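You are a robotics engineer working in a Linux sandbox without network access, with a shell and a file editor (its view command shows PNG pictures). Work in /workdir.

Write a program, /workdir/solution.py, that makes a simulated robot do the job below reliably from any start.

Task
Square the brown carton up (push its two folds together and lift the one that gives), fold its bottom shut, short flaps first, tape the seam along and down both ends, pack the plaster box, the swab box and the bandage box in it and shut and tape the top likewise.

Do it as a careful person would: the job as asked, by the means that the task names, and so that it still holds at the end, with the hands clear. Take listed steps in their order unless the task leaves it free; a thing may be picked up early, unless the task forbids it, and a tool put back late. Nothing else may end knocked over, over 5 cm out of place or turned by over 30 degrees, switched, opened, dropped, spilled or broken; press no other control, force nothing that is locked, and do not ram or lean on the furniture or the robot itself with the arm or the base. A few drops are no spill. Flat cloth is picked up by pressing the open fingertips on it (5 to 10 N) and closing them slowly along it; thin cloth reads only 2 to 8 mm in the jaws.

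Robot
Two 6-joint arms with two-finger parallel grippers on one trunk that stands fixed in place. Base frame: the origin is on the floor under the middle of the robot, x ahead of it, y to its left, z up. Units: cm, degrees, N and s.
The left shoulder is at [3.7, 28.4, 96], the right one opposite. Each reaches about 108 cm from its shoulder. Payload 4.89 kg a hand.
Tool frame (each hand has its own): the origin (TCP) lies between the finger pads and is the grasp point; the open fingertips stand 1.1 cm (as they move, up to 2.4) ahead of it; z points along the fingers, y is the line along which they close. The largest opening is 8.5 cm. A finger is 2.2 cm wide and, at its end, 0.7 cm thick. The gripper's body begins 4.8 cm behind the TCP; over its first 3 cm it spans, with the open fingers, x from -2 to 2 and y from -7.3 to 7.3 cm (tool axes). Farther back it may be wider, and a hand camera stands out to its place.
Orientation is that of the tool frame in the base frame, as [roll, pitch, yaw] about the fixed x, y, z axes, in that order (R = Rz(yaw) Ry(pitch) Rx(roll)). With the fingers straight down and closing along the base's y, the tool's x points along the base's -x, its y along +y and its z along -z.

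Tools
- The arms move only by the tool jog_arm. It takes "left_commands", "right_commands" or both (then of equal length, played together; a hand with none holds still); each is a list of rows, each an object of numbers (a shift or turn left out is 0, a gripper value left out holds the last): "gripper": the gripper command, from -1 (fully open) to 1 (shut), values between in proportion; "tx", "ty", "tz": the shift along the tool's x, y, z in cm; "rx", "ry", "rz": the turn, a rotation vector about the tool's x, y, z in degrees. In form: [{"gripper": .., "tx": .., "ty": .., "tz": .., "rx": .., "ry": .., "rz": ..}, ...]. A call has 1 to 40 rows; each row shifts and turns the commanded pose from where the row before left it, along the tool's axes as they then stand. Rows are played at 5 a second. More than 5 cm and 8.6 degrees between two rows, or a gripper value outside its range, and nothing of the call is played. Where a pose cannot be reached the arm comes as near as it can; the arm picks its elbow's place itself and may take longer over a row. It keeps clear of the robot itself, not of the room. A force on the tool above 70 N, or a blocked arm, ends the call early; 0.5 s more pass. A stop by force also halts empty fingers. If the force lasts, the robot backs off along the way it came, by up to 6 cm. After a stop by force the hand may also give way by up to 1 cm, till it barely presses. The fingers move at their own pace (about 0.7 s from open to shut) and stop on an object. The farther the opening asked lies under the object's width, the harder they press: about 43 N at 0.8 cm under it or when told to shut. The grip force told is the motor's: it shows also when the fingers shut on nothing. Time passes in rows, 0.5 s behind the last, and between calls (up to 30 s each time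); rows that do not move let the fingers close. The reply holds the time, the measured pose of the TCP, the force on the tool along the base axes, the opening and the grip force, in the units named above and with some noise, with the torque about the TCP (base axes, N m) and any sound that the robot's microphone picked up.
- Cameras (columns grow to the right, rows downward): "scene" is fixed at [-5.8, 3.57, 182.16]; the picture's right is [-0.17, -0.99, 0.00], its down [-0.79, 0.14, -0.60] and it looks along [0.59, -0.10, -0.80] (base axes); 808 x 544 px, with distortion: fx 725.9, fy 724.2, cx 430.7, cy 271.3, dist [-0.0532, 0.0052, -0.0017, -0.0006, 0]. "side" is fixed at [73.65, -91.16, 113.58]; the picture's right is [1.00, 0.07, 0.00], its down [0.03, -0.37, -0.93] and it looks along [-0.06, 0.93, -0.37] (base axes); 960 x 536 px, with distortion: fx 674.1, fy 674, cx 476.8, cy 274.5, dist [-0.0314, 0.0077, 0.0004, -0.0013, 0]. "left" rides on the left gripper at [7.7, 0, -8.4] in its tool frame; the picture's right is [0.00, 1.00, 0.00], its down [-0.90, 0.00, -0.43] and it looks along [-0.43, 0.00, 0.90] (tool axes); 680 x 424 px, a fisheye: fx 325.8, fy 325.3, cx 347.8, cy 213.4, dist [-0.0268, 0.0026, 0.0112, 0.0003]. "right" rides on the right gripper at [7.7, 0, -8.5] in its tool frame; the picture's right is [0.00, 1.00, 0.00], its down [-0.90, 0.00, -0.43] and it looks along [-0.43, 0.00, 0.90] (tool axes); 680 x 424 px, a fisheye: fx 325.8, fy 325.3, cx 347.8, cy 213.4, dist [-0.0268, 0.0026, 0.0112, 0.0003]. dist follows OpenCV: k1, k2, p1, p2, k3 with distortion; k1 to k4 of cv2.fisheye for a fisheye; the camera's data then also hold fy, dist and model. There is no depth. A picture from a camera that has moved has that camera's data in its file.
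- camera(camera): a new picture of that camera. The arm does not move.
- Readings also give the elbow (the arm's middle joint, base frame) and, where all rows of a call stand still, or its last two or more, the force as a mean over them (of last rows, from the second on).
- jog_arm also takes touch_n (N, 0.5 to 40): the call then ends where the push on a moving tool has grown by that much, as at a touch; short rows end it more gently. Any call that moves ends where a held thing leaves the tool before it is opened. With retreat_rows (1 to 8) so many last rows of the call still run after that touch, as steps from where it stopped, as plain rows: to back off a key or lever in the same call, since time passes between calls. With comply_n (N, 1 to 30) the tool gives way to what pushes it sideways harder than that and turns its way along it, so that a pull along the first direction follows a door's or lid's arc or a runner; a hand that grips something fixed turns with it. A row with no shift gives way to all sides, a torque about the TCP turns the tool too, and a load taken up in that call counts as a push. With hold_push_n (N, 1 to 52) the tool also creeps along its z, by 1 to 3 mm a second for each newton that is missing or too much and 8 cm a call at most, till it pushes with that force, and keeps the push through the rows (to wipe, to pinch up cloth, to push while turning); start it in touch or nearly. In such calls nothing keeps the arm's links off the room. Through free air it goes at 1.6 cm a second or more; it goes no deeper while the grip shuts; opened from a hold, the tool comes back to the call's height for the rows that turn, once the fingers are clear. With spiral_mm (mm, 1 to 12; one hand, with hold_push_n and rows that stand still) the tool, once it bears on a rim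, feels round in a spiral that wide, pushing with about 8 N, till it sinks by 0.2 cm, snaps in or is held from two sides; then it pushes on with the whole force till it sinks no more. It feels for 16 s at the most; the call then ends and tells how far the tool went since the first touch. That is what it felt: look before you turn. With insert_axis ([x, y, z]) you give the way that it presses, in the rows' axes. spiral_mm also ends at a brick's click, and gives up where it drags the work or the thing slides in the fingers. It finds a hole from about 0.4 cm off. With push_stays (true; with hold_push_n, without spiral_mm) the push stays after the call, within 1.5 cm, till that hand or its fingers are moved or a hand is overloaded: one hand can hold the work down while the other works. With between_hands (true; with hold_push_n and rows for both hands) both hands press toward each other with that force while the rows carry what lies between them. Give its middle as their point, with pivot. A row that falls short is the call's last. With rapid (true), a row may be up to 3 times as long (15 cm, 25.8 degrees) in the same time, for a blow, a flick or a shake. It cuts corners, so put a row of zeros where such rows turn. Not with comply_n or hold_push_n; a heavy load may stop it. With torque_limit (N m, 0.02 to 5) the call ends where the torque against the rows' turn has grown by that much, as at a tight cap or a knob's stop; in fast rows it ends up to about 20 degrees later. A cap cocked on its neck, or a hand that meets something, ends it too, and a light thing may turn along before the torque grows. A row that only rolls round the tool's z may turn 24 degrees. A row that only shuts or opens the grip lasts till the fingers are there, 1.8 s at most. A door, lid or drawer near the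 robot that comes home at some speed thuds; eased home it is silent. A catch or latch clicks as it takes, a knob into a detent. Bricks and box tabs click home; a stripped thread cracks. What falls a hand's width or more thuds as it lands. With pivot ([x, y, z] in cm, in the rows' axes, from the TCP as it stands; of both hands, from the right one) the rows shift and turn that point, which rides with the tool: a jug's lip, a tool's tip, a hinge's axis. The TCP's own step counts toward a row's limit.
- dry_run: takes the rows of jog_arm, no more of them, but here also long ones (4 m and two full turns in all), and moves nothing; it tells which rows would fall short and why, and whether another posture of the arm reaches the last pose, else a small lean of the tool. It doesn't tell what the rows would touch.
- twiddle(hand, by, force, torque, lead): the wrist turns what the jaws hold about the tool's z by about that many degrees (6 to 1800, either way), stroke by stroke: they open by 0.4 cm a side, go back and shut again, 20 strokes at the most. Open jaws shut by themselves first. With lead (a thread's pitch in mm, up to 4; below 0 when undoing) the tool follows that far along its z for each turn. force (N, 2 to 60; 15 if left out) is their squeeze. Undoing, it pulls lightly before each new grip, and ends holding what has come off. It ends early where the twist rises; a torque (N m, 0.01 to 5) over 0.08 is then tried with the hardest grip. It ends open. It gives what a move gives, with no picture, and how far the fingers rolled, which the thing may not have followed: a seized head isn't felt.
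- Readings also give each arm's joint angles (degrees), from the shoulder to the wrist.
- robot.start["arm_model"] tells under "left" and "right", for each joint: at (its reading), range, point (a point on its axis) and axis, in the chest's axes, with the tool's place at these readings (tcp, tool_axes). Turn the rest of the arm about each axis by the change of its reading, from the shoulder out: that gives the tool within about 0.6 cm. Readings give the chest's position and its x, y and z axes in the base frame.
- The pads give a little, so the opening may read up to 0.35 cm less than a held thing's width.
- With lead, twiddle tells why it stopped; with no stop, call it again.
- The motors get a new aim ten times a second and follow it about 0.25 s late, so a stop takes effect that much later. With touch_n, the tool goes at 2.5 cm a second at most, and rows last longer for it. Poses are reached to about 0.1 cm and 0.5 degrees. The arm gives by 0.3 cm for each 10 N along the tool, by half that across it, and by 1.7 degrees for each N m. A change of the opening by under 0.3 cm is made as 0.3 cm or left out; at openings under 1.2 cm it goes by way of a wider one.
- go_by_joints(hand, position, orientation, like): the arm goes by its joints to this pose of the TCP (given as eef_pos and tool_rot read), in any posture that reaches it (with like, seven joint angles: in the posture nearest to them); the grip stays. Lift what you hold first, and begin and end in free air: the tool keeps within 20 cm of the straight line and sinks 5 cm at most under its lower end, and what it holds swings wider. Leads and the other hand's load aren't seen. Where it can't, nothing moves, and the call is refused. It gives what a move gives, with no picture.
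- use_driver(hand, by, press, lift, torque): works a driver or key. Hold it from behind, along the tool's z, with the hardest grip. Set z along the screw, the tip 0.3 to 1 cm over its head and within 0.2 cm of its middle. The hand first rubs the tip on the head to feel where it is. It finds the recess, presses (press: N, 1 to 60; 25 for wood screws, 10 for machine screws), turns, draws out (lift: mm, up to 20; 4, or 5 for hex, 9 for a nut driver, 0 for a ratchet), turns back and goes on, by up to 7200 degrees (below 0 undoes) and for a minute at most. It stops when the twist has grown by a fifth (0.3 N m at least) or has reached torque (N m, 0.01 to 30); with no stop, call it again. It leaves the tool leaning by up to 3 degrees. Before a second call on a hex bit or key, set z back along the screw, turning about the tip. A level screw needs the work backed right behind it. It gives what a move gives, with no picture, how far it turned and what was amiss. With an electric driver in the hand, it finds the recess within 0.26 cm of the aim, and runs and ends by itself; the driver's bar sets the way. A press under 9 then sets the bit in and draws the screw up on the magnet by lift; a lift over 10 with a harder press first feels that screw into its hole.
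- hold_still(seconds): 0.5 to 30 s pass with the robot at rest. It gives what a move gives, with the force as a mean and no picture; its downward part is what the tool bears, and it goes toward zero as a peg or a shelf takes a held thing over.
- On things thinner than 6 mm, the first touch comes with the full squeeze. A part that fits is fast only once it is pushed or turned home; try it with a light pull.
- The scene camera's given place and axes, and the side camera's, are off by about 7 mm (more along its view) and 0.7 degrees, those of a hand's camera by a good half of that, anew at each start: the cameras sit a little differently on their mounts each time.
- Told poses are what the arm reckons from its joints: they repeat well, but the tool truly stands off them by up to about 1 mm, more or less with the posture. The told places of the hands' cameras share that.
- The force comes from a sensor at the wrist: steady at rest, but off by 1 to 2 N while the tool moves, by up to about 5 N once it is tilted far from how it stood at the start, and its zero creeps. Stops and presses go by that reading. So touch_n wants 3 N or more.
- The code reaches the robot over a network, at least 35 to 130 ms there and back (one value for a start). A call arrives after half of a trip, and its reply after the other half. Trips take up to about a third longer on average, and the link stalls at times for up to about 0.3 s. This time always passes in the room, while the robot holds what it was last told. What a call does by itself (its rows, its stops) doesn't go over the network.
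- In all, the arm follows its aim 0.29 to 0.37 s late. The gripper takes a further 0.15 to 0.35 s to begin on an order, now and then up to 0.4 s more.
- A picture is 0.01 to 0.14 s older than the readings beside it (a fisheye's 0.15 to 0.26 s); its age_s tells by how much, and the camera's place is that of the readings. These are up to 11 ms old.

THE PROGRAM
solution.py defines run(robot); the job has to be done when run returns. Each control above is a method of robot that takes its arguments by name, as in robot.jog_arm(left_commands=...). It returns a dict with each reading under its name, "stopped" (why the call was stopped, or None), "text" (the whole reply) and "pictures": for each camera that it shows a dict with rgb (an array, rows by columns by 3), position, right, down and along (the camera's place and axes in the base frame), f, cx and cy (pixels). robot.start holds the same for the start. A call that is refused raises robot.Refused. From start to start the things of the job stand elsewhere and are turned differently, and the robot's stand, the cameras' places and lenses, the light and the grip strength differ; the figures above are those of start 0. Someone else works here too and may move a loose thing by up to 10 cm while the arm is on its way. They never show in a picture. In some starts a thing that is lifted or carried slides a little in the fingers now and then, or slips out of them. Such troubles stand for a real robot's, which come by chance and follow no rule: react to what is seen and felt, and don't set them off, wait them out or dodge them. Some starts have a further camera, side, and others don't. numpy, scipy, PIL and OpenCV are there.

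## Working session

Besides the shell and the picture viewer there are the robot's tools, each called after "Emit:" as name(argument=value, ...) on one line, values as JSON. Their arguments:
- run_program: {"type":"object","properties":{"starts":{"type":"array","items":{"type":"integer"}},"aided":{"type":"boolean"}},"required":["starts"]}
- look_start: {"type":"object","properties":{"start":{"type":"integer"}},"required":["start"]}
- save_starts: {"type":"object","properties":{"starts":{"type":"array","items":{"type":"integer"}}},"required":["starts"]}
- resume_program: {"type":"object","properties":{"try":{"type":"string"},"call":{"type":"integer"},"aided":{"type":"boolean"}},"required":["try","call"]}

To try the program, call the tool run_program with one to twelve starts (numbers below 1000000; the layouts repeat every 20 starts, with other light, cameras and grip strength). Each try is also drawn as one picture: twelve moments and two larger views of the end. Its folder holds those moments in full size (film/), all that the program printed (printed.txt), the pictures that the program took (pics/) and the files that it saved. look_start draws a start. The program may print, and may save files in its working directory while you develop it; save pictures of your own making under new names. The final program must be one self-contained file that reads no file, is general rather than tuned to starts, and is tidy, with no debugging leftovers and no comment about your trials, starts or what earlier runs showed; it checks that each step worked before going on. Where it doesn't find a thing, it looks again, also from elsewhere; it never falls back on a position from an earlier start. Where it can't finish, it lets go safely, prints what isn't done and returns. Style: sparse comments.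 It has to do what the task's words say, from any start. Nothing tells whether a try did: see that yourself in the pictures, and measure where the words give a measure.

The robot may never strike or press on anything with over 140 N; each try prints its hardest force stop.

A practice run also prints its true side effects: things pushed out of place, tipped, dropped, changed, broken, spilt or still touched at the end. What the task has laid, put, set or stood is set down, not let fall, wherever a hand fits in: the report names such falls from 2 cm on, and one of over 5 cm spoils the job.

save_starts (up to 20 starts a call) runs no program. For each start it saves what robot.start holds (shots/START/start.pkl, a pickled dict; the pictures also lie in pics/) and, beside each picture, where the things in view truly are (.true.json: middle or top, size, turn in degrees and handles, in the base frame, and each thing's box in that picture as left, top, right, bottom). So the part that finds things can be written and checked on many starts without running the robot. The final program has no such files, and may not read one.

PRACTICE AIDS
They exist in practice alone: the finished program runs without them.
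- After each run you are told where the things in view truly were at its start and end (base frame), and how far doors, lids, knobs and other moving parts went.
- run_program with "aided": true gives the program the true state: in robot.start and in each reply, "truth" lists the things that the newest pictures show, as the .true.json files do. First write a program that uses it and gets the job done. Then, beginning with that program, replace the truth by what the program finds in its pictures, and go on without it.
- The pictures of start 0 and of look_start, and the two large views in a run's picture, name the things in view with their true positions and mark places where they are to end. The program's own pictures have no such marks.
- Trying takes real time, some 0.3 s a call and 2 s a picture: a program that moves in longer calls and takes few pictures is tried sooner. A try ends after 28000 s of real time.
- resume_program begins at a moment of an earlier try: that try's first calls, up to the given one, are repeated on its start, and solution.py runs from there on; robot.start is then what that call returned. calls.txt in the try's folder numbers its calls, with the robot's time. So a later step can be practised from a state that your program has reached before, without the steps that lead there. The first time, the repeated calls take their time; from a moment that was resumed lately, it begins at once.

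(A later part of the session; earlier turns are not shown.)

Emit:
run_program(starts=[403,404,423,443,424,444,463,429])

```text
start 403: the program ran to its end; ended at 966 s after 462 calls; force stops 0; side effects: none; picture: runs/068_start403/film.png
truly, at the start (base frame, cm): brown carton middle [40.9, -14.1, 72.2], turned -99.0 degrees; plaster box middle [31.5, 13.5, 73.6], turned -103.0 degrees; brown carton inside top [36.8, -13.4, 79.8], turned -99.0 degrees; swab box middle [41.6, 7.4, 73.9], turned -87.0 degrees; bandage box middle [52.6, 12.3, 73.8], turned 164.0 degrees; carton leaflet middle [64.5, -23.2, 85.3], turned -90.0 degrees; brown carton back top flap middle [47.1, -30.2, 73.1], turned to 0.0 degrees (shut 90.0, open 0.0); brown carton right top flap middle [46.2, -33.6, 72.4], turned to -0.0 degrees (shut 90.0, open 0.0); brown carton front top flap middle [49.5, -15.4, 72.2], turned to 0.0 degrees (shut 90.0, open 0.0); brown carton left top flap middle [49.6, -11.9, 72.8], turned to 0.0 degrees (shut 90.0, open 0.0); brown carton back wall middle [38.6, -28.9, 73.1], turned to 178.0 degrees (shut 90.0, open 0.0); brown carton right wall middle [38.1, -32.4, 72.4], turned to 2.0 degrees (shut 90.0, open 0.0); red tape gun middle [50.3, -56.7, 74.9], turned -9.0 degrees; brown carton left wall middle [41.5, -10.6, 72.8], turned to 2.0 degrees (shut 90.0, open 0.0); brown carton back bottom flap middle [30.1, -27.6, 73.1], turned to 0.0 degrees (shut 90.0, open 0.0); brown carton right bottom flap middle [29.9, -31.1, 72.4], turned to -0.0 degrees (shut 90.0, open 0.0)
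truly, at the end (base frame, cm): brown carton middle [45.9, -10.9, 77.0], turned -47.0 degrees; plaster box middle [43.8, -20.3, 74.3], turned 132.0 degrees; brown carton inside top [40.3, -16.2, 72.8], turned -47.0 degrees; swab box middle [36.9, -12.2, 74.6], turned -48.0 degrees; bandage box middle [43.4, -19.5, 77.7], turned 133.0 degrees; brown carton front top flap middle [43.7, -13.0, 84.1], turned to 52.2 degrees (shut 90.0, open 0.0); brown carton back top flap middle [36.7, -19.1, 84.1], turned to 52.2 degrees (shut 90.0, open 0.0); brown carton right top flap middle [45.3, -21.3, 81.5], turned to 88.1 degrees (shut 90.0, open 0.0); brown carton left top flap middle [35.1, -10.8, 81.5], turned to 88.1 degrees (shut 90.0, open 0.0); brown carton right wall middle [47.9, -24.2, 77.0], turned to 91.2 degrees (shut 90.0, open 0.0); brown carton left wall middle [32.5, -7.9, 77.0], turned to 91.2 degrees (shut 90.0, open 0.0); brown carton back wall middle [34.5, -21.2, 77.0], turned to 88.8 degrees (shut 90.0, open 0.0); red tape gun middle [52.6, -57.7, 74.9], turned -9.0 degrees; carton leaflet middle [64.5, -23.2, 85.3], turned -90.0 degrees; brown carton right bottom flap middle [45.3, -21.3, 72.5], turned to 89.7 degrees (shut 90.0, open 0.0); brown carton left bottom flap middle [35.1, -10.8, 72.5], turned to 89.7 degrees (shut 90.0, open 0.0)
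truly, parts that move: brown carton back top flap turns from 90 (shut) to 0 (open) degrees: 0 at the start, -37 to 90.6 on the way, 52.2 at the end; brown carton right top flap turns from 90 (shut) to 0 (open) degrees: -0 at the start, -0 to 95.3 on the way, 88.1 at the end; brown carton front top flap turns from 90 (shut) to 0 (open) degrees: 0 at the start, -38.9 to 90.1 on the way, 52.2 at the end; brown carton left top flap turns from 90 (shut) to 0 (open) degrees: 0 at the start, 0 to 96.5 on the way, 88.1 at the end; brown carton back wall turns from 90 (shut) to 0 (open) degrees: 178 at the start, 45.6 to 178 on the way, 88.8 at the end; brown carton right wall turns from 90 (shut) to 0 (open) degrees: 2 at the start, 2 to 134.4 on the way, 91.2 at the end; brown carton left wall turns from 90 (shut) to 0 (open) degrees: 2 at the start, 2 to 134.4 on the way, 91.2 at the end; brown carton back bottom flap turns from 90 (shut) to 0 (open) degrees: 0 at the start, -1.5 to 90.3 on the way, 90 at the end
Stopped: the flaps do not stay shut. Not done: shut and tape its top.
965.6 shut

start 404: the program ran to its end; ended at 668 s after 281 calls; force stops 0; side effects: none; picture: runs/068_start404/film.png
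truly, at the start (base frame, cm): brown carton middle [65.0, -18.4, 72.2], turned -51.0 degrees; plaster box middle [39.7, 4.4, 73.6], turned 57.0 degrees; brown carton inside top [61.7, -21.0, 79.8], turned -51.0 degrees; swab box middle [49.3, 2.2, 73.9], turned -134.0 degrees; bandage box middle [59.0, 12.6, 73.8], turned 91.0 degrees; brown carton back bottom flap middle [67.7, -35.5, 73.1], turned to 0.0 degrees (shut 90.0, open 0.0); brown carton right bottom flap middle [70.3, -37.9, 72.4], turned to -0.0 degrees (shut 90.0, open 0.0); brown carton back wall middle [74.4, -30.0, 73.1], turned to 178.0 degrees (shut 90.0, open 0.0); brown carton right wall middle [76.7, -32.7, 72.4], turned to 2.0 degrees (shut 90.0, open 0.0); brown carton front bottom flap middle [58.3, -23.8, 72.2], turned to 0.0 degrees (shut 90.0, open 0.0); brown carton left bottom flap middle [56.4, -20.9, 72.8], turned to 0.0 degrees (shut 90.0, open 0.0); brown carton right top flap middle [83.0, -27.5, 72.4], turned to -0.0 degrees (shut 90.0, open 0.0); brown carton back top flap middle [81.1, -24.5, 73.1], turned to 0.0 degrees (shut 90.0, open 0.0); brown carton left wall middle [62.7, -15.7, 72.8], turned to 2.0 degrees (shut 90.0, open 0.0); red tape gun middle [93.3, -40.4, 74.9], turned 50.0 degrees; carton leaflet middle [86.9, -3.2, 85.3], turned -45.0 degrees
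truly, at the end (base frame, cm): brown carton middle [64.9, -11.9, 77.0], turned -45.0 degrees; plaster box middle [63.2, -21.4, 74.3], turned -44.0 degrees; brown carton inside top [59.4, -17.3, 72.8], turned -45.0 degrees; swab box middle [55.8, -14.1, 74.6], turned -44.0 degrees; bandage box middle [62.8, -20.6, 77.7], turned -45.0 degrees; brown carton left top flap middle [54.4, -12.2, 81.4], turned to 90.0 degrees (shut 90.0, open 0.0); brown carton right top flap middle [64.7, -22.7, 81.4], turned to 90.0 degrees (shut 90.0, open 0.0); brown carton left wall middle [51.6, -9.5, 77.0], turned to 89.1 degrees (shut 90.0, open 0.0); brown carton right wall middle [67.4, -25.3, 77.0], turned to 89.1 degrees (shut 90.0, open 0.0); brown carton back top flap middle [56.9, -20.2, 81.8], turned to 90.1 degrees (shut 90.0, open 0.0); brown carton front top flap middle [62.2, -14.6, 81.8], turned to 90.3 degrees (shut 90.0, open 0.0); brown carton left bottom flap middle [54.4, -12.2, 72.5], turned to 89.7 degrees (shut 90.0, open 0.0); brown carton right bottom flap middle [64.7, -22.7, 72.5], turned to 89.7 degrees (shut 90.0, open 0.0); brown carton back wall middle [54.1, -22.9, 77.0], turned to 90.9 degrees (shut 90.0, open 0.0); red tape gun middle [93.2, -40.3, 74.9], turned 49.0 degrees; brown carton back bottom flap middle [56.9, -20.2, 72.2], turned to 90.0 degrees (shut 90.0, open 0.0)
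truly, parts that move: brown carton back bottom flap turns from 90 (shut) to 0 (open) degrees: 0 at the start, -1.5 to 90.3 on the way, 90 at the end; brown carton right bottom flap turns from 90 (shut) to 0 (open) degrees: -0 at the start, -0 to 92.9 on the way, 89.7 at the end; brown carton back wall turns from 90 (shut) to 0 (open) degrees: 178 at the start, 45.5 to 178 on the way, 90.9 at the end; brown carton right wall turns from 90 (shut) to 0 (open) degrees: 2 at the start, 2 to 134.5 on the way, 89.1 at the end; brown carton front bottom flap turns from 90 (shut) to 0 (open) degrees: 0 at the start, -1.4 to 90.5 on the way, 90 at the end; brown carton left bottom flap turns from 90 (shut) to 0 (open) degrees: 0 at the start, 0 to 101.1 on the way, 89.7 at the end; brown carton right top flap turns from 90 (shut) to 0 (open) degrees: -0 at the start, -0 to 95.9 on the way, 90 at the end; brown carton back top flap turns from 90 (shut) to 0 (open) degrees: 0 at the start, -38.8 to 90.6 on the way, 90.1 at the end
The carton is packed, and taped at both ends.
667.8 shut

start 423: the program ran to its end; ended at 798 s after 373 calls; force stops 0; side effects: none; picture: runs/068_start423/film.png
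truly, at the start (base frame, cm): brown carton middle [40.9, -14.1, 72.2], turned -99.0 degrees; plaster box middle [31.5, 13.5, 73.6], turned -103.0 degrees; brown carton inside top [36.8, -13.4, 79.8], turned -99.0 degrees; swab box middle [41.6, 7.5, 73.9], turned -87.0 degrees; bandage box middle [52.6, 12.3, 73.8], turned 164.0 degrees; carton leaflet middle [64.5, -23.2, 85.3], turned -90.0 degrees; brown carton back top flap middle [47.2, -30.2, 73.1], turned to 0.0 degrees (shut 90.0, open 0.0); brown carton back wall middle [38.6, -28.9, 73.1], turned to 178.0 degrees (shut 90.0, open 0.0); brown carton front top flap middle [49.5, -15.4, 72.2], turned to 0.0 degrees (shut 90.0, open 0.0); brown carton left top flap middle [49.6, -11.9, 72.8], turned to 0.0 degrees (shut 90.0, open 0.0); brown carton left wall middle [41.5, -10.6, 72.8], turned to 2.0 degrees (shut 90.0, open 0.0); brown carton back bottom flap middle [30.1, -27.6, 73.1], turned to 0.0 degrees (shut 90.0, open 0.0); brown carton right bottom flap middle [29.9, -31.1, 72.4], turned to -0.0 degrees (shut 90.0, open 0.0); brown carton front bottom flap middle [32.4, -12.8, 72.2], turned to 0.0 degrees (shut 90.0, open 0.0); brown carton left bottom flap middle [33.3, -9.3, 72.8], turned to 0.0 degrees (shut 90.0, open 0.0); red tape gun middle [50.3, -56.7, 74.9], turned -9.0 degrees
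truly, at the end (base frame, cm): brown carton middle [47.0, -9.1, 77.0], turned -41.0 degrees; plaster box middle [45.7, -18.2, 74.3], turned 139.0 degrees; brown carton inside top [42.0, -14.8, 72.8], turned -41.0 degrees; swab box middle [38.2, -11.6, 74.6], turned 139.0 degrees; bandage box middle [45.3, -18.0, 77.7], turned 138.0 degrees; brown carton right top flap middle [47.5, -19.6, 81.4], turned to 90.0 degrees (shut 90.0, open 0.0); brown carton left top flap middle [36.3, -10.0, 81.4], turned to 90.0 degrees (shut 90.0, open 0.0); brown carton front top flap middle [44.5, -11.9, 81.8], turned to 90.3 degrees (shut 90.0, open 0.0); brown carton back top flap middle [39.3, -17.6, 81.8], turned to 90.1 degrees (shut 90.0, open 0.0); brown carton right wall middle [50.3, -22.1, 77.0], turned to 90.7 degrees (shut 90.0, open 0.0); brown carton left wall middle [33.5, -7.4, 77.0], turned to 90.7 degrees (shut 90.0, open 0.0); brown carton back wall middle [36.7, -20.5, 77.0], turned to 89.3 degrees (shut 90.0, open 0.0); red tape gun middle [53.1, -57.6, 74.9], turned -9.0 degrees; carton leaflet middle [64.9, -23.2, 85.3], turned -91.0 degrees; brown carton right bottom flap middle [47.5, -19.6, 72.5], turned to 89.7 degrees (shut 90.0, open 0.0); brown carton left bottom flap middle [36.3, -10.0, 72.5], turned to 89.7 degrees (shut 90.0, open 0.0)
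truly, parts that move: brown carton back top flap turns from 90 (shut) to 0 (open) degrees: 0 at the start, -39.4 to 90.7 on the way, 90.1 at the end; brown carton back wall turns from 90 (shut) to 0 (open) degrees: 178 at the start, 45 to 178 on the way, 89.3 at the end; brown carton front top flap turns from 90 (shut) to 0 (open) degrees: 0 at the start, -34.3 to 90.3 on the way, 90.3 at the end; brown carton left top flap turns from 90 (shut) to 0 (open) degrees: 0 at the start, 0 to 97.6 on the way, 90 at the end; brown carton left wall turns from 90 (shut) to 0 (open) degrees: 2 at the start, 2 to 135 on the way, 90.7 at the end; brown carton back bottom flap turns from 90 (shut) to 0 (open) degrees: 0 at the start, -2.6 to 90.3 on the way, 90 at the end; brown carton right bottom flap turns from 90 (shut) to 0 (open) degrees: -0 at the start, -0 to 97 on the way, 89.7 at the end; brown carton front bottom flap turns from 90 (shut) to 0 (open) degrees: 0 at the start, -1.4 to 90.5 on the way, 90 at the end
The carton is packed, and taped at both ends.
798.2 shut

start 443: the program ran to its end; ended at 692 s after 305 calls; force stops 0; side effects: none; picture: runs/068_start443/film.png
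truly, at the start (base frame, cm): brown carton middle [40.9, -14.1, 72.2], turned -99.0 degrees; plaster box middle [31.5, 13.5, 73.6], turned -103.0 degrees; brown carton inside top [36.8, -13.4, 79.8], turned -99.0 degrees; swab box middle [41.6, 7.5, 73.9], turned -87.0 degrees; bandage box middle [52.6, 12.3, 73.8], turned 164.0 degrees; carton leaflet middle [64.5, -23.2, 85.3], turned -90.0 degrees; brown carton back top flap middle [47.2, -30.2, 73.1], turned to 0.0 degrees (shut 90.0, open 0.0); brown carton right top flap middle [46.2, -33.6, 72.4], turned to -0.0 degrees (shut 90.0, open 0.0); brown carton back wall middle [38.6, -28.9, 73.1], turned to 178.0 degrees (shut 90.0, open 0.0); brown carton front top flap middle [49.5, -15.4, 72.2], turned to 0.0 degrees (shut 90.0, open 0.0); brown carton right wall middle [38.1, -32.4, 72.4], turned to 2.0 degrees (shut 90.0, open 0.0); brown carton left top flap middle [49.6, -11.9, 72.8], turned to 0.0 degrees (shut 90.0, open 0.0); red tape gun middle [50.3, -56.7, 74.9], turned -9.0 degrees; brown carton left wall middle [41.5, -10.6, 72.8], turned to 2.0 degrees (shut 90.0, open 0.0); brown carton back bottom flap middle [30.1, -27.6, 73.1], turned to 0.0 degrees (shut 90.0, open 0.0); brown carton right bottom flap middle [29.9, -31.1, 72.4], turned to -0.0 degrees (shut 90.0, open 0.0)
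truly, at the end (base frame, cm): brown carton middle [46.5, -9.7, 77.0], turned -41.0 degrees; plaster box middle [45.2, -18.7, 74.3], turned 139.0 degrees; brown carton inside top [41.4, -15.5, 72.8], turned -41.0 degrees; swab box middle [37.7, -12.3, 74.6], turned 139.0 degrees; bandage box middle [45.0, -18.5, 77.7], turned 138.0 degrees; brown carton right top flap middle [47.0, -20.4, 81.4], turned to 90.0 degrees (shut 90.0, open 0.0); brown carton left top flap middle [35.9, -10.7, 81.4], turned to 90.0 degrees (shut 90.0, open 0.0); brown carton back top flap middle [38.9, -18.4, 81.8], turned to 90.1 degrees (shut 90.0, open 0.0); brown carton front top flap middle [44.0, -12.6, 81.8], turned to 90.3 degrees (shut 90.0, open 0.0); brown carton right wall middle [49.8, -22.9, 77.0], turned to 90.0 degrees (shut 90.0, open 0.0); brown carton left wall middle [33.0, -8.1, 77.0], turned to 90.0 degrees (shut 90.0, open 0.0); brown carton back wall middle [36.3, -21.3, 77.0], turned to 90.0 degrees (shut 90.0, open 0.0); red tape gun middle [52.8, -57.6, 74.9], turned 0.0 degrees; carton leaflet middle [64.5, -23.2, 85.3], turned -90.0 degrees; brown carton right bottom flap middle [47.0, -20.4, 72.5], turned to 89.7 degrees (shut 90.0, open 0.0); brown carton left bottom flap middle [35.9, -10.7, 72.5], turned to 89.7 degrees (shut 90.0, open 0.0)
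truly, parts that move: brown carton back top flap turns from 90 (shut) to 0 (open) degrees: 0 at the start, -36.2 to 90.7 on the way, 90.1 at the end; brown carton right top flap turns from 90 (shut) to 0 (open) degrees: -0 at the start, -0 to 96.5 on the way, 90 at the end; brown carton back wall turns from 90 (shut) to 0 (open) degrees: 178 at the start, 45.9 to 178 on the way, 90 at the end; brown carton front top flap turns from 90 (shut) to 0 (open) degrees: 0 at the start, -37.8 to 90.3 on the way, 90.3 at the end; brown carton right wall turns from 90 (shut) to 0 (open) degrees: 2 at the start, 2 to 134.1 on the way, 90 at the end; brown carton left top flap turns from 90 (shut) to 0 (open) degrees: 0 at the start, 0 to 97.7 on the way, 90 at the end; brown carton left wall turns from 90 (shut) to 0 (open) degrees: 2 at the start, 2 to 134.1 on the way, 90 at the end; brown carton back bottom flap turns from 90 (shut) to 0 (open) degrees: 0 at the start, -2.3 to 90.3 on the way, 90 at the end
The carton is packed, and taped at both ends.
691.4 shut

start 424: the program ran to its end; ended at 648 s after 290 calls; force stops 0; side effects: none; picture: runs/068_start424/film.png
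truly, at the start (base frame, cm): brown carton middle [65.0, -18.4, 72.2], turned -51.0 degrees; plaster box middle [39.7, 4.4, 73.6], turned 57.0 degrees; brown carton inside top [61.7, -21.0, 79.8], turned -51.0 degrees; swab box middle [49.3, 2.2, 73.9], turned -134.0 degrees; bandage box middle [59.0, 12.6, 73.8], turned 91.0 degrees; brown carton back bottom flap middle [67.7, -35.5, 73.1], turned to 0.0 degrees (shut 90.0, open 0.0); brown carton back wall middle [74.4, -30.0, 73.1], turned to 178.0 degrees (shut 90.0, open 0.0); brown carton right bottom flap middle [70.3, -37.9, 72.4], turned to -0.0 degrees (shut 90.0, open 0.0); brown carton front bottom flap middle [58.3, -23.8, 72.2], turned to 0.0 degrees (shut 90.0, open 0.0); brown carton right wall middle [76.7, -32.7, 72.4], turned to 2.0 degrees (shut 90.0, open 0.0); brown carton left bottom flap middle [56.4, -20.9, 72.8], turned to 0.0 degrees (shut 90.0, open 0.0); brown carton left wall middle [62.7, -15.7, 72.8], turned to 2.0 degrees (shut 90.0, open 0.0); brown carton back top flap middle [81.1, -24.5, 73.1], turned to 0.0 degrees (shut 90.0, open 0.0); brown carton right top flap middle [83.0, -27.5, 72.4], turned to -0.0 degrees (shut 90.0, open 0.0); brown carton front top flap middle [71.7, -12.9, 72.2], turned to 0.0 degrees (shut 90.0, open 0.0); brown carton left top flap middle [69.1, -10.5, 72.8], turned to 0.0 degrees (shut 90.0, open 0.0)
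truly, at the end (base frame, cm): brown carton middle [64.7, -11.4, 77.0], turned -47.0 degrees; plaster box middle [62.6, -20.2, 74.3], turned -47.0 degrees; brown carton inside top [59.1, -16.6, 72.8], turned -47.0 degrees; swab box middle [55.7, -13.1, 74.6], turned -47.0 degrees; bandage box middle [62.2, -20.1, 77.7], turned 133.0 degrees; brown carton left top flap middle [54.1, -11.2, 81.4], turned to 90.0 degrees (shut 90.0, open 0.0); brown carton right top flap middle [64.1, -22.1, 81.4], turned to 90.0 degrees (shut 90.0, open 0.0); brown carton left wall middle [51.5, -8.4, 77.0], turned to 89.3 degrees (shut 90.0, open 0.0); brown carton right wall middle [66.7, -24.9, 77.0], turned to 89.3 degrees (shut 90.0, open 0.0); brown carton back top flap middle [56.3, -19.3, 81.8], turned to 90.0 degrees (shut 90.0, open 0.0); brown carton front top flap middle [61.9, -14.0, 81.8], turned to 90.3 degrees (shut 90.0, open 0.0); brown carton left bottom flap middle [54.1, -11.2, 72.5], turned to 89.7 degrees (shut 90.0, open 0.0); brown carton right bottom flap middle [64.1, -22.1, 72.5], turned to 89.7 degrees (shut 90.0, open 0.0); brown carton back wall middle [53.5, -21.9, 77.0], turned to 90.7 degrees (shut 90.0, open 0.0); red tape gun middle [93.5, -39.8, 74.9], turned 50.0 degrees; brown carton back bottom flap middle [56.3, -19.3, 72.2], turned to 90.0 degrees (shut 90.0, open 0.0)
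truly, parts that move: brown carton back bottom flap turns from 90 (shut) to 0 (open) degrees: 0 at the start, -2.8 to 90.3 on the way, 90 at the end; brown carton back wall turns from 90 (shut) to 0 (open) degrees: 178 at the start, 45.5 to 178 on the way, 90.7 at the end; brown carton right bottom flap turns from 90 (shut) to 0 (open) degrees: -0 at the start, -0 to 98 on the way, 89.7 at the end; brown carton front bottom flap turns from 90 (shut) to 0 (open) degrees: 0 at the start, -1.5 to 90.9 on the way, 90 at the end; brown carton right wall turns from 90 (shut) to 0 (open) degrees: 2 at the start, 2 to 134.5 on the way, 89.3 at the end; brown carton left bottom flap turns from 90 (shut) to 0 (open) degrees: 0 at the start, 0 to 100.8 on the way, 89.7 at the end; brown carton left wall turns from 90 (shut) to 0 (open) degrees: 2 at the start, 2 to 134.5 on the way, 89.3 at the end; brown carton back top flap turns from 90 (shut) to 0 (open) degrees: 0 at the start, -39.7 to 90.7 on the way, 90 at the end
The carton is packed, and taped at both ends.
648.1 shut

start 444: the program ran to its end; ended at 717 s after 329 calls; force stops 0; side effects: none; picture: runs/068_start444/film.png
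truly, at the start (base frame, cm): brown carton middle [65.0, -18.4, 72.2], turned -51.0 degrees; plaster box middle [39.7, 4.4, 73.6], turned 57.0 degrees; brown carton inside top [61.7, -21.0, 79.8], turned -51.0 degrees; swab box middle [49.3, 2.2, 73.9], turned -134.0 degrees; bandage box middle [59.0, 12.6, 73.8], turned 91.0 degrees; brown carton back bottom flap middle [67.7, -35.5, 73.1], turned to 0.0 degrees (shut 90.0, open 0.0); brown carton front bottom flap middle [58.3, -23.8, 72.2], turned to 0.0 degrees (shut 90.0, open 0.0); brown carton right bottom flap middle [70.3, -37.9, 72.4], turned to -0.0 degrees (shut 90.0, open 0.0); brown carton left bottom flap middle [56.4, -20.9, 72.8], turned to 0.0 degrees (shut 90.0, open 0.0); brown carton left top flap middle [69.1, -10.5, 72.8], turned to 0.0 degrees (shut 90.0, open 0.0); brown carton back wall middle [74.4, -30.0, 73.1], turned to 178.0 degrees (shut 90.0, open 0.0); brown carton left wall middle [62.7, -15.7, 72.8], turned to 2.0 degrees (shut 90.0, open 0.0); brown carton right wall middle [76.7, -32.7, 72.4], turned to 2.0 degrees (shut 90.0, open 0.0); carton leaflet middle [86.9, -3.2, 85.3], turned -45.0 degrees; brown carton front top flap middle [71.7, -12.9, 72.2], turned to 0.0 degrees (shut 90.0, open 0.0); brown carton back top flap middle [81.1, -24.5, 73.1], turned to 0.0 degrees (shut 90.0, open 0.0)
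truly, at the end (base frame, cm): brown carton middle [64.0, -12.3, 77.0], turned -47.0 degrees; plaster box middle [61.7, -21.3, 74.3], turned -46.0 degrees; brown carton inside top [58.4, -17.5, 72.8], turned -47.0 degrees; swab box middle [55.0, -14.2, 74.6], turned -46.0 degrees; bandage box middle [61.8, -21.1, 77.7], turned 133.0 degrees; brown carton left top flap middle [53.5, -12.2, 81.4], turned to 90.0 degrees (shut 90.0, open 0.0); brown carton right top flap middle [63.4, -23.1, 81.4], turned to 90.0 degrees (shut 90.0, open 0.0); brown carton left wall middle [50.9, -9.4, 77.0], turned to 88.8 degrees (shut 90.0, open 0.0); brown carton right wall middle [66.0, -25.9, 77.0], turned to 88.8 degrees (shut 90.0, open 0.0); brown carton back top flap middle [55.7, -20.3, 81.8], turned to 90.1 degrees (shut 90.0, open 0.0); brown carton front top flap middle [61.2, -14.9, 81.8], turned to 90.3 degrees (shut 90.0, open 0.0); brown carton left bottom flap middle [53.5, -12.2, 72.5], turned to 89.7 degrees (shut 90.0, open 0.0); brown carton right bottom flap middle [63.4, -23.1, 72.5], turned to 89.7 degrees (shut 90.0, open 0.0); brown carton back wall middle [52.9, -22.9, 77.0], turned to 91.2 degrees (shut 90.0, open 0.0); red tape gun middle [93.0, -40.6, 74.9], turned 50.0 degrees; brown carton back bottom flap middle [55.7, -20.3, 72.2], turned to 90.0 degrees (shut 90.0, open 0.0)
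truly, parts that move: brown carton back bottom flap turns from 90 (shut) to 0 (open) degrees: 0 at the start, -1.9 to 90.3 on the way, 90 at the end; brown carton front bottom flap turns from 90 (shut) to 0 (open) degrees: 0 at the start, -1.4 to 90.6 on the way, 90 at the end; brown carton right bottom flap turns from 90 (shut) to 0 (open) degrees: -0 at the start, -0 to 93.4 on the way, 89.7 at the end; brown carton left bottom flap turns from 90 (shut) to 0 (open) degrees: 0 at the start, 0 to 101.6 on the way, 89.7 at the end; brown carton left top flap turns from 90 (shut) to 0 (open) degrees: 0 at the start, 0 to 97.6 on the way, 90 at the end; brown carton back wall turns from 90 (shut) to 0 (open) degrees: 178 at the start, 45.5 to 178 on the way, 91.2 at the end; brown carton left wall turns from 90 (shut) to 0 (open) degrees: 2 at the start, 2 to 134.5 on the way, 88.8 at the end; brown carton right wall turns from 90 (shut) to 0 (open) degrees: 2 at the start, 2 to 134.5 on the way, 88.8 at the end
The carton is packed, and taped at both ends.
716.3 shut

start 463: the program ran to its end; ended at 841 s after 389 calls; force stops 0; side effects: none; picture: runs/068_start463/film.png
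truly, at the start (base frame, cm): brown carton middle [40.9, -14.1, 72.2], turned -99.0 degrees; plaster box middle [31.5, 13.5, 73.6], turned -103.0 degrees; brown carton inside top [36.8, -13.4, 79.8], turned -99.0 degrees; swab box middle [41.6, 7.5, 73.9], turned -87.0 degrees; bandage box middle [52.6, 12.3, 73.8], turned 164.0 degrees; carton leaflet middle [64.5, -23.2, 85.3], turned -90.0 degrees; brown carton back top flap middle [47.2, -30.2, 73.1], turned to 0.0 degrees (shut 90.0, open 0.0); brown carton right top flap middle [46.2, -33.6, 72.4], turned to -0.0 degrees (shut 90.0, open 0.0); brown carton back wall middle [38.6, -28.9, 73.1], turned to 178.0 degrees (shut 90.0, open 0.0); red tape gun middle [50.3, -56.7, 74.9], turned -9.0 degrees; brown carton right wall middle [38.1, -32.4, 72.4], turned to 2.0 degrees (shut 90.0, open 0.0); brown carton front top flap middle [49.5, -15.4, 72.2], turned to 0.0 degrees (shut 90.0, open 0.0); brown carton left top flap middle [49.6, -11.9, 72.8], turned to 0.0 degrees (shut 90.0, open 0.0); brown carton back bottom flap middle [30.1, -27.6, 73.1], turned to 0.0 degrees (shut 90.0, open 0.0); brown carton right bottom flap middle [29.9, -31.1, 72.4], turned to -0.0 degrees (shut 90.0, open 0.0); brown carton left wall middle [41.5, -10.6, 72.8], turned to 2.0 degrees (shut 90.0, open 0.0)
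truly, at the end (base frame, cm): brown carton middle [47.1, -9.2, 77.0], turned -43.0 degrees; plaster box middle [45.4, -18.2, 74.3], turned 137.0 degrees; brown carton inside top [41.8, -14.8, 72.8], turned -43.0 degrees; swab box middle [38.4, -11.6, 74.6], turned 138.0 degrees; bandage box middle [45.3, -17.7, 77.7], turned 138.0 degrees; brown carton right top flap middle [47.2, -19.8, 81.4], turned to 90.0 degrees (shut 90.0, open 0.0); brown carton left top flap middle [36.4, -9.7, 81.4], turned to 90.0 degrees (shut 90.0, open 0.0); brown carton back top flap middle [39.1, -17.6, 81.8], turned to 90.1 degrees (shut 90.0, open 0.0); brown carton front top flap middle [44.4, -11.9, 81.8], turned to 90.3 degrees (shut 90.0, open 0.0); brown carton right wall middle [49.9, -22.4, 77.0], turned to 90.1 degrees (shut 90.0, open 0.0); brown carton left wall middle [33.6, -7.1, 77.0], turned to 90.1 degrees (shut 90.0, open 0.0); brown carton back wall middle [36.5, -20.4, 77.0], turned to 89.9 degrees (shut 90.0, open 0.0); red tape gun middle [52.8, -57.4, 74.9], turned 0.0 degrees; carton leaflet middle [64.7, -23.2, 85.3], turned -91.0 degrees; brown carton right bottom flap middle [47.2, -19.8, 72.5], turned to 89.7 degrees (shut 90.0, open 0.0); brown carton left bottom flap middle [36.4, -9.7, 72.5], turned to 89.7 degrees (shut 90.0, open 0.0)
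truly, parts that move: brown carton back top flap turns from 90 (shut) to 0 (open) degrees: 0 at the start, -39 to 90.7 on the way, 90.1 at the end; brown carton right top flap turns from 90 (shut) to 0 (open) degrees: -0 at the start, -0 to 96.5 on the way, 90 at the end; brown carton back wall turns from 90 (shut) to 0 (open) degrees: 178 at the start, 45.3 to 178 on the way, 89.9 at the end; brown carton right wall turns from 90 (shut) to 0 (open) degrees: 2 at the start, 2 to 134.7 on the way, 90.1 at the end; brown carton front top flap turns from 90 (shut) to 0 (open) degrees: 0 at the start, -35.9 to 90.3 on the way, 90.3 at the end; brown carton left top flap turns from 90 (shut) to 0 (open) degrees: 0 at the start, 0 to 97.6 on the way, 90 at the end; brown carton back bottom flap turns from 90 (shut) to 0 (open) degrees: 0 at the start, -5.5 to 90.3 on the way, 90 at the end; brown carton right bottom flap turns from 90 (shut) to 0 (open) degrees: -0 at the start, -0 to 97.1 on the way, 89.7 at the end
The carton is packed, and taped at both ends.
840.7 shut

start 429: the program ran to its end; ended at 706 s after 291 calls; force stops 0; side effects: none; picture: runs/068_start429/film.png
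truly, at the start (base frame, cm): brown carton middle [75.0, -13.7, 72.2], turned -35.0 degrees; plaster box middle [48.2, 4.8, 73.6], turned -97.0 degrees; brown carton inside top [72.6, -17.2, 79.8], turned -35.0 degrees; swab box middle [58.9, 9.9, 73.9], turned -44.0 degrees; bandage box middle [69.1, 14.5, 73.8], turned -7.0 degrees; brown carton front bottom flap middle [70.0, -20.8, 72.2], turned to 0.0 degrees (shut 90.0, open 0.0); brown carton left bottom flap middle [67.4, -18.4, 72.8], turned to 0.0 degrees (shut 90.0, open 0.0); brown carton back bottom flap middle [82.3, -29.4, 73.1], turned to 0.0 degrees (shut 90.0, open 0.0); brown carton right bottom flap middle [85.4, -31.1, 72.4], turned to -0.0 degrees (shut 90.0, open 0.0); brown carton left wall middle [72.1, -11.7, 72.8], turned to 2.0 degrees (shut 90.0, open 0.0); brown carton back wall middle [87.2, -22.3, 73.1], turned to 178.0 degrees (shut 90.0, open 0.0); brown carton right wall middle [90.1, -24.4, 72.4], turned to 2.0 degrees (shut 90.0, open 0.0); brown carton left top flap middle [76.9, -5.0, 72.8], turned to 0.0 degrees (shut 90.0, open 0.0); brown carton front top flap middle [80.0, -6.7, 72.2], turned to 0.0 degrees (shut 90.0, open 0.0); brown carton back top flap middle [92.2, -15.3, 73.1], turned to 0.0 degrees (shut 90.0, open 0.0)
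truly, at the end (base frame, cm): brown carton middle [79.0, -12.3, 77.0], turned -49.0 degrees; plaster box middle [76.2, -21.0, 74.3], turned -49.0 degrees; brown carton inside top [73.2, -17.3, 72.8], turned -49.0 degrees; swab box middle [69.8, -13.6, 74.6], turned -50.0 degrees; bandage box middle [76.0, -20.7, 77.7], turned -49.0 degrees; brown carton left top flap middle [68.5, -11.8, 81.4], turned to 90.0 degrees (shut 90.0, open 0.0); brown carton right top flap middle [78.0, -23.1, 81.4], turned to 90.0 degrees (shut 90.0, open 0.0); brown carton left wall middle [65.9, -9.0, 77.0], turned to 88.9 degrees (shut 90.0, open 0.0); brown carton right wall middle [80.5, -25.9, 77.0], turned to 88.9 degrees (shut 90.0, open 0.0); brown carton back top flap middle [70.4, -20.1, 81.8], turned to 90.1 degrees (shut 90.0, open 0.0); brown carton front top flap middle [76.1, -14.8, 81.8], turned to 90.3 degrees (shut 90.0, open 0.0); brown carton back wall middle [67.5, -22.6, 77.0], turned to 91.1 degrees (shut 90.0, open 0.0); brown carton left bottom flap middle [68.5, -11.8, 72.5], turned to 89.7 degrees (shut 90.0, open 0.0); brown carton right bottom flap middle [78.0, -23.1, 72.5], turned to 89.7 degrees (shut 90.0, open 0.0); brown carton back bottom flap middle [70.4, -20.1, 72.2], turned to 90.0 degrees (shut 90.0, open 0.0); brown carton front bottom flap middle [76.1, -14.8, 72.2], turned to 90.0 degrees (shut 90.0, open 0.0)
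truly, parts that move: brown carton front bottom flap turns from 90 (shut) to 0 (open) degrees: 0 at the start, 0 to 90.7 on the way, 90 at the end; brown carton left bottom flap turns from 90 (shut) to 0 (open) degrees: 0 at the start, 0 to 100.2 on the way, 89.7 at the end; brown carton back bottom flap turns from 90 (shut) to 0 (open) degrees: 0 at the start, 0 to 90.3 on the way, 90 at the end; brown carton right bottom flap turns from 90 (shut) to 0 (open) degrees: -0 at the start, -0 to 98.2 on the way, 89.7 at the end; brown carton left wall turns from 90 (shut) to 0 (open) degrees: 2 at the start, 2 to 134.6 on the way, 88.9 at the end; brown carton back wall turns from 90 (shut) to 0 (open) degrees: 178 at the start, 45.4 to 178 on the way, 91.1 at the end; brown carton right wall turns from 90 (shut) to 0 (open) degrees: 2 at the start, 2 to 134.6 on the way, 88.9 at the end; brown carton left top flap turns from 90 (shut) to 0 (open) degrees: 0 at the start, 0 to 97.1 on the way, 90 at the end
The carton is packed, and taped at both ends.
706.1 shut
```

```bash
cd /workdir; wc -l src/*.py; ls runs | tail -20
```

```text
   381 src/core.py
    83 src/dev.py
   460 src/eyes.py
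     2 src/lay.py
  1101 src/steps.py
     9 src/t0.py
    22 src/t1.py
    42 src/t10.py
    37 src/t11.py
    22 src/t12.py
    23 src/t2.py
    46 src/t3.py
    12 src/t4.py
    11 src/t5.py
    22 src/t6.py
    34 src/t7.py
    33 src/t8.py
    12 src/t9.py
  2352 total
065_start404
065_start405
065_start407
065_start409
065_start411
065_start412
065_start413
065_start414
065_start415
065_start419
066_start403
067_start403
068_start403
068_start404
068_start423
068_start424
068_start429
068_start443
068_start444
068_start463
```

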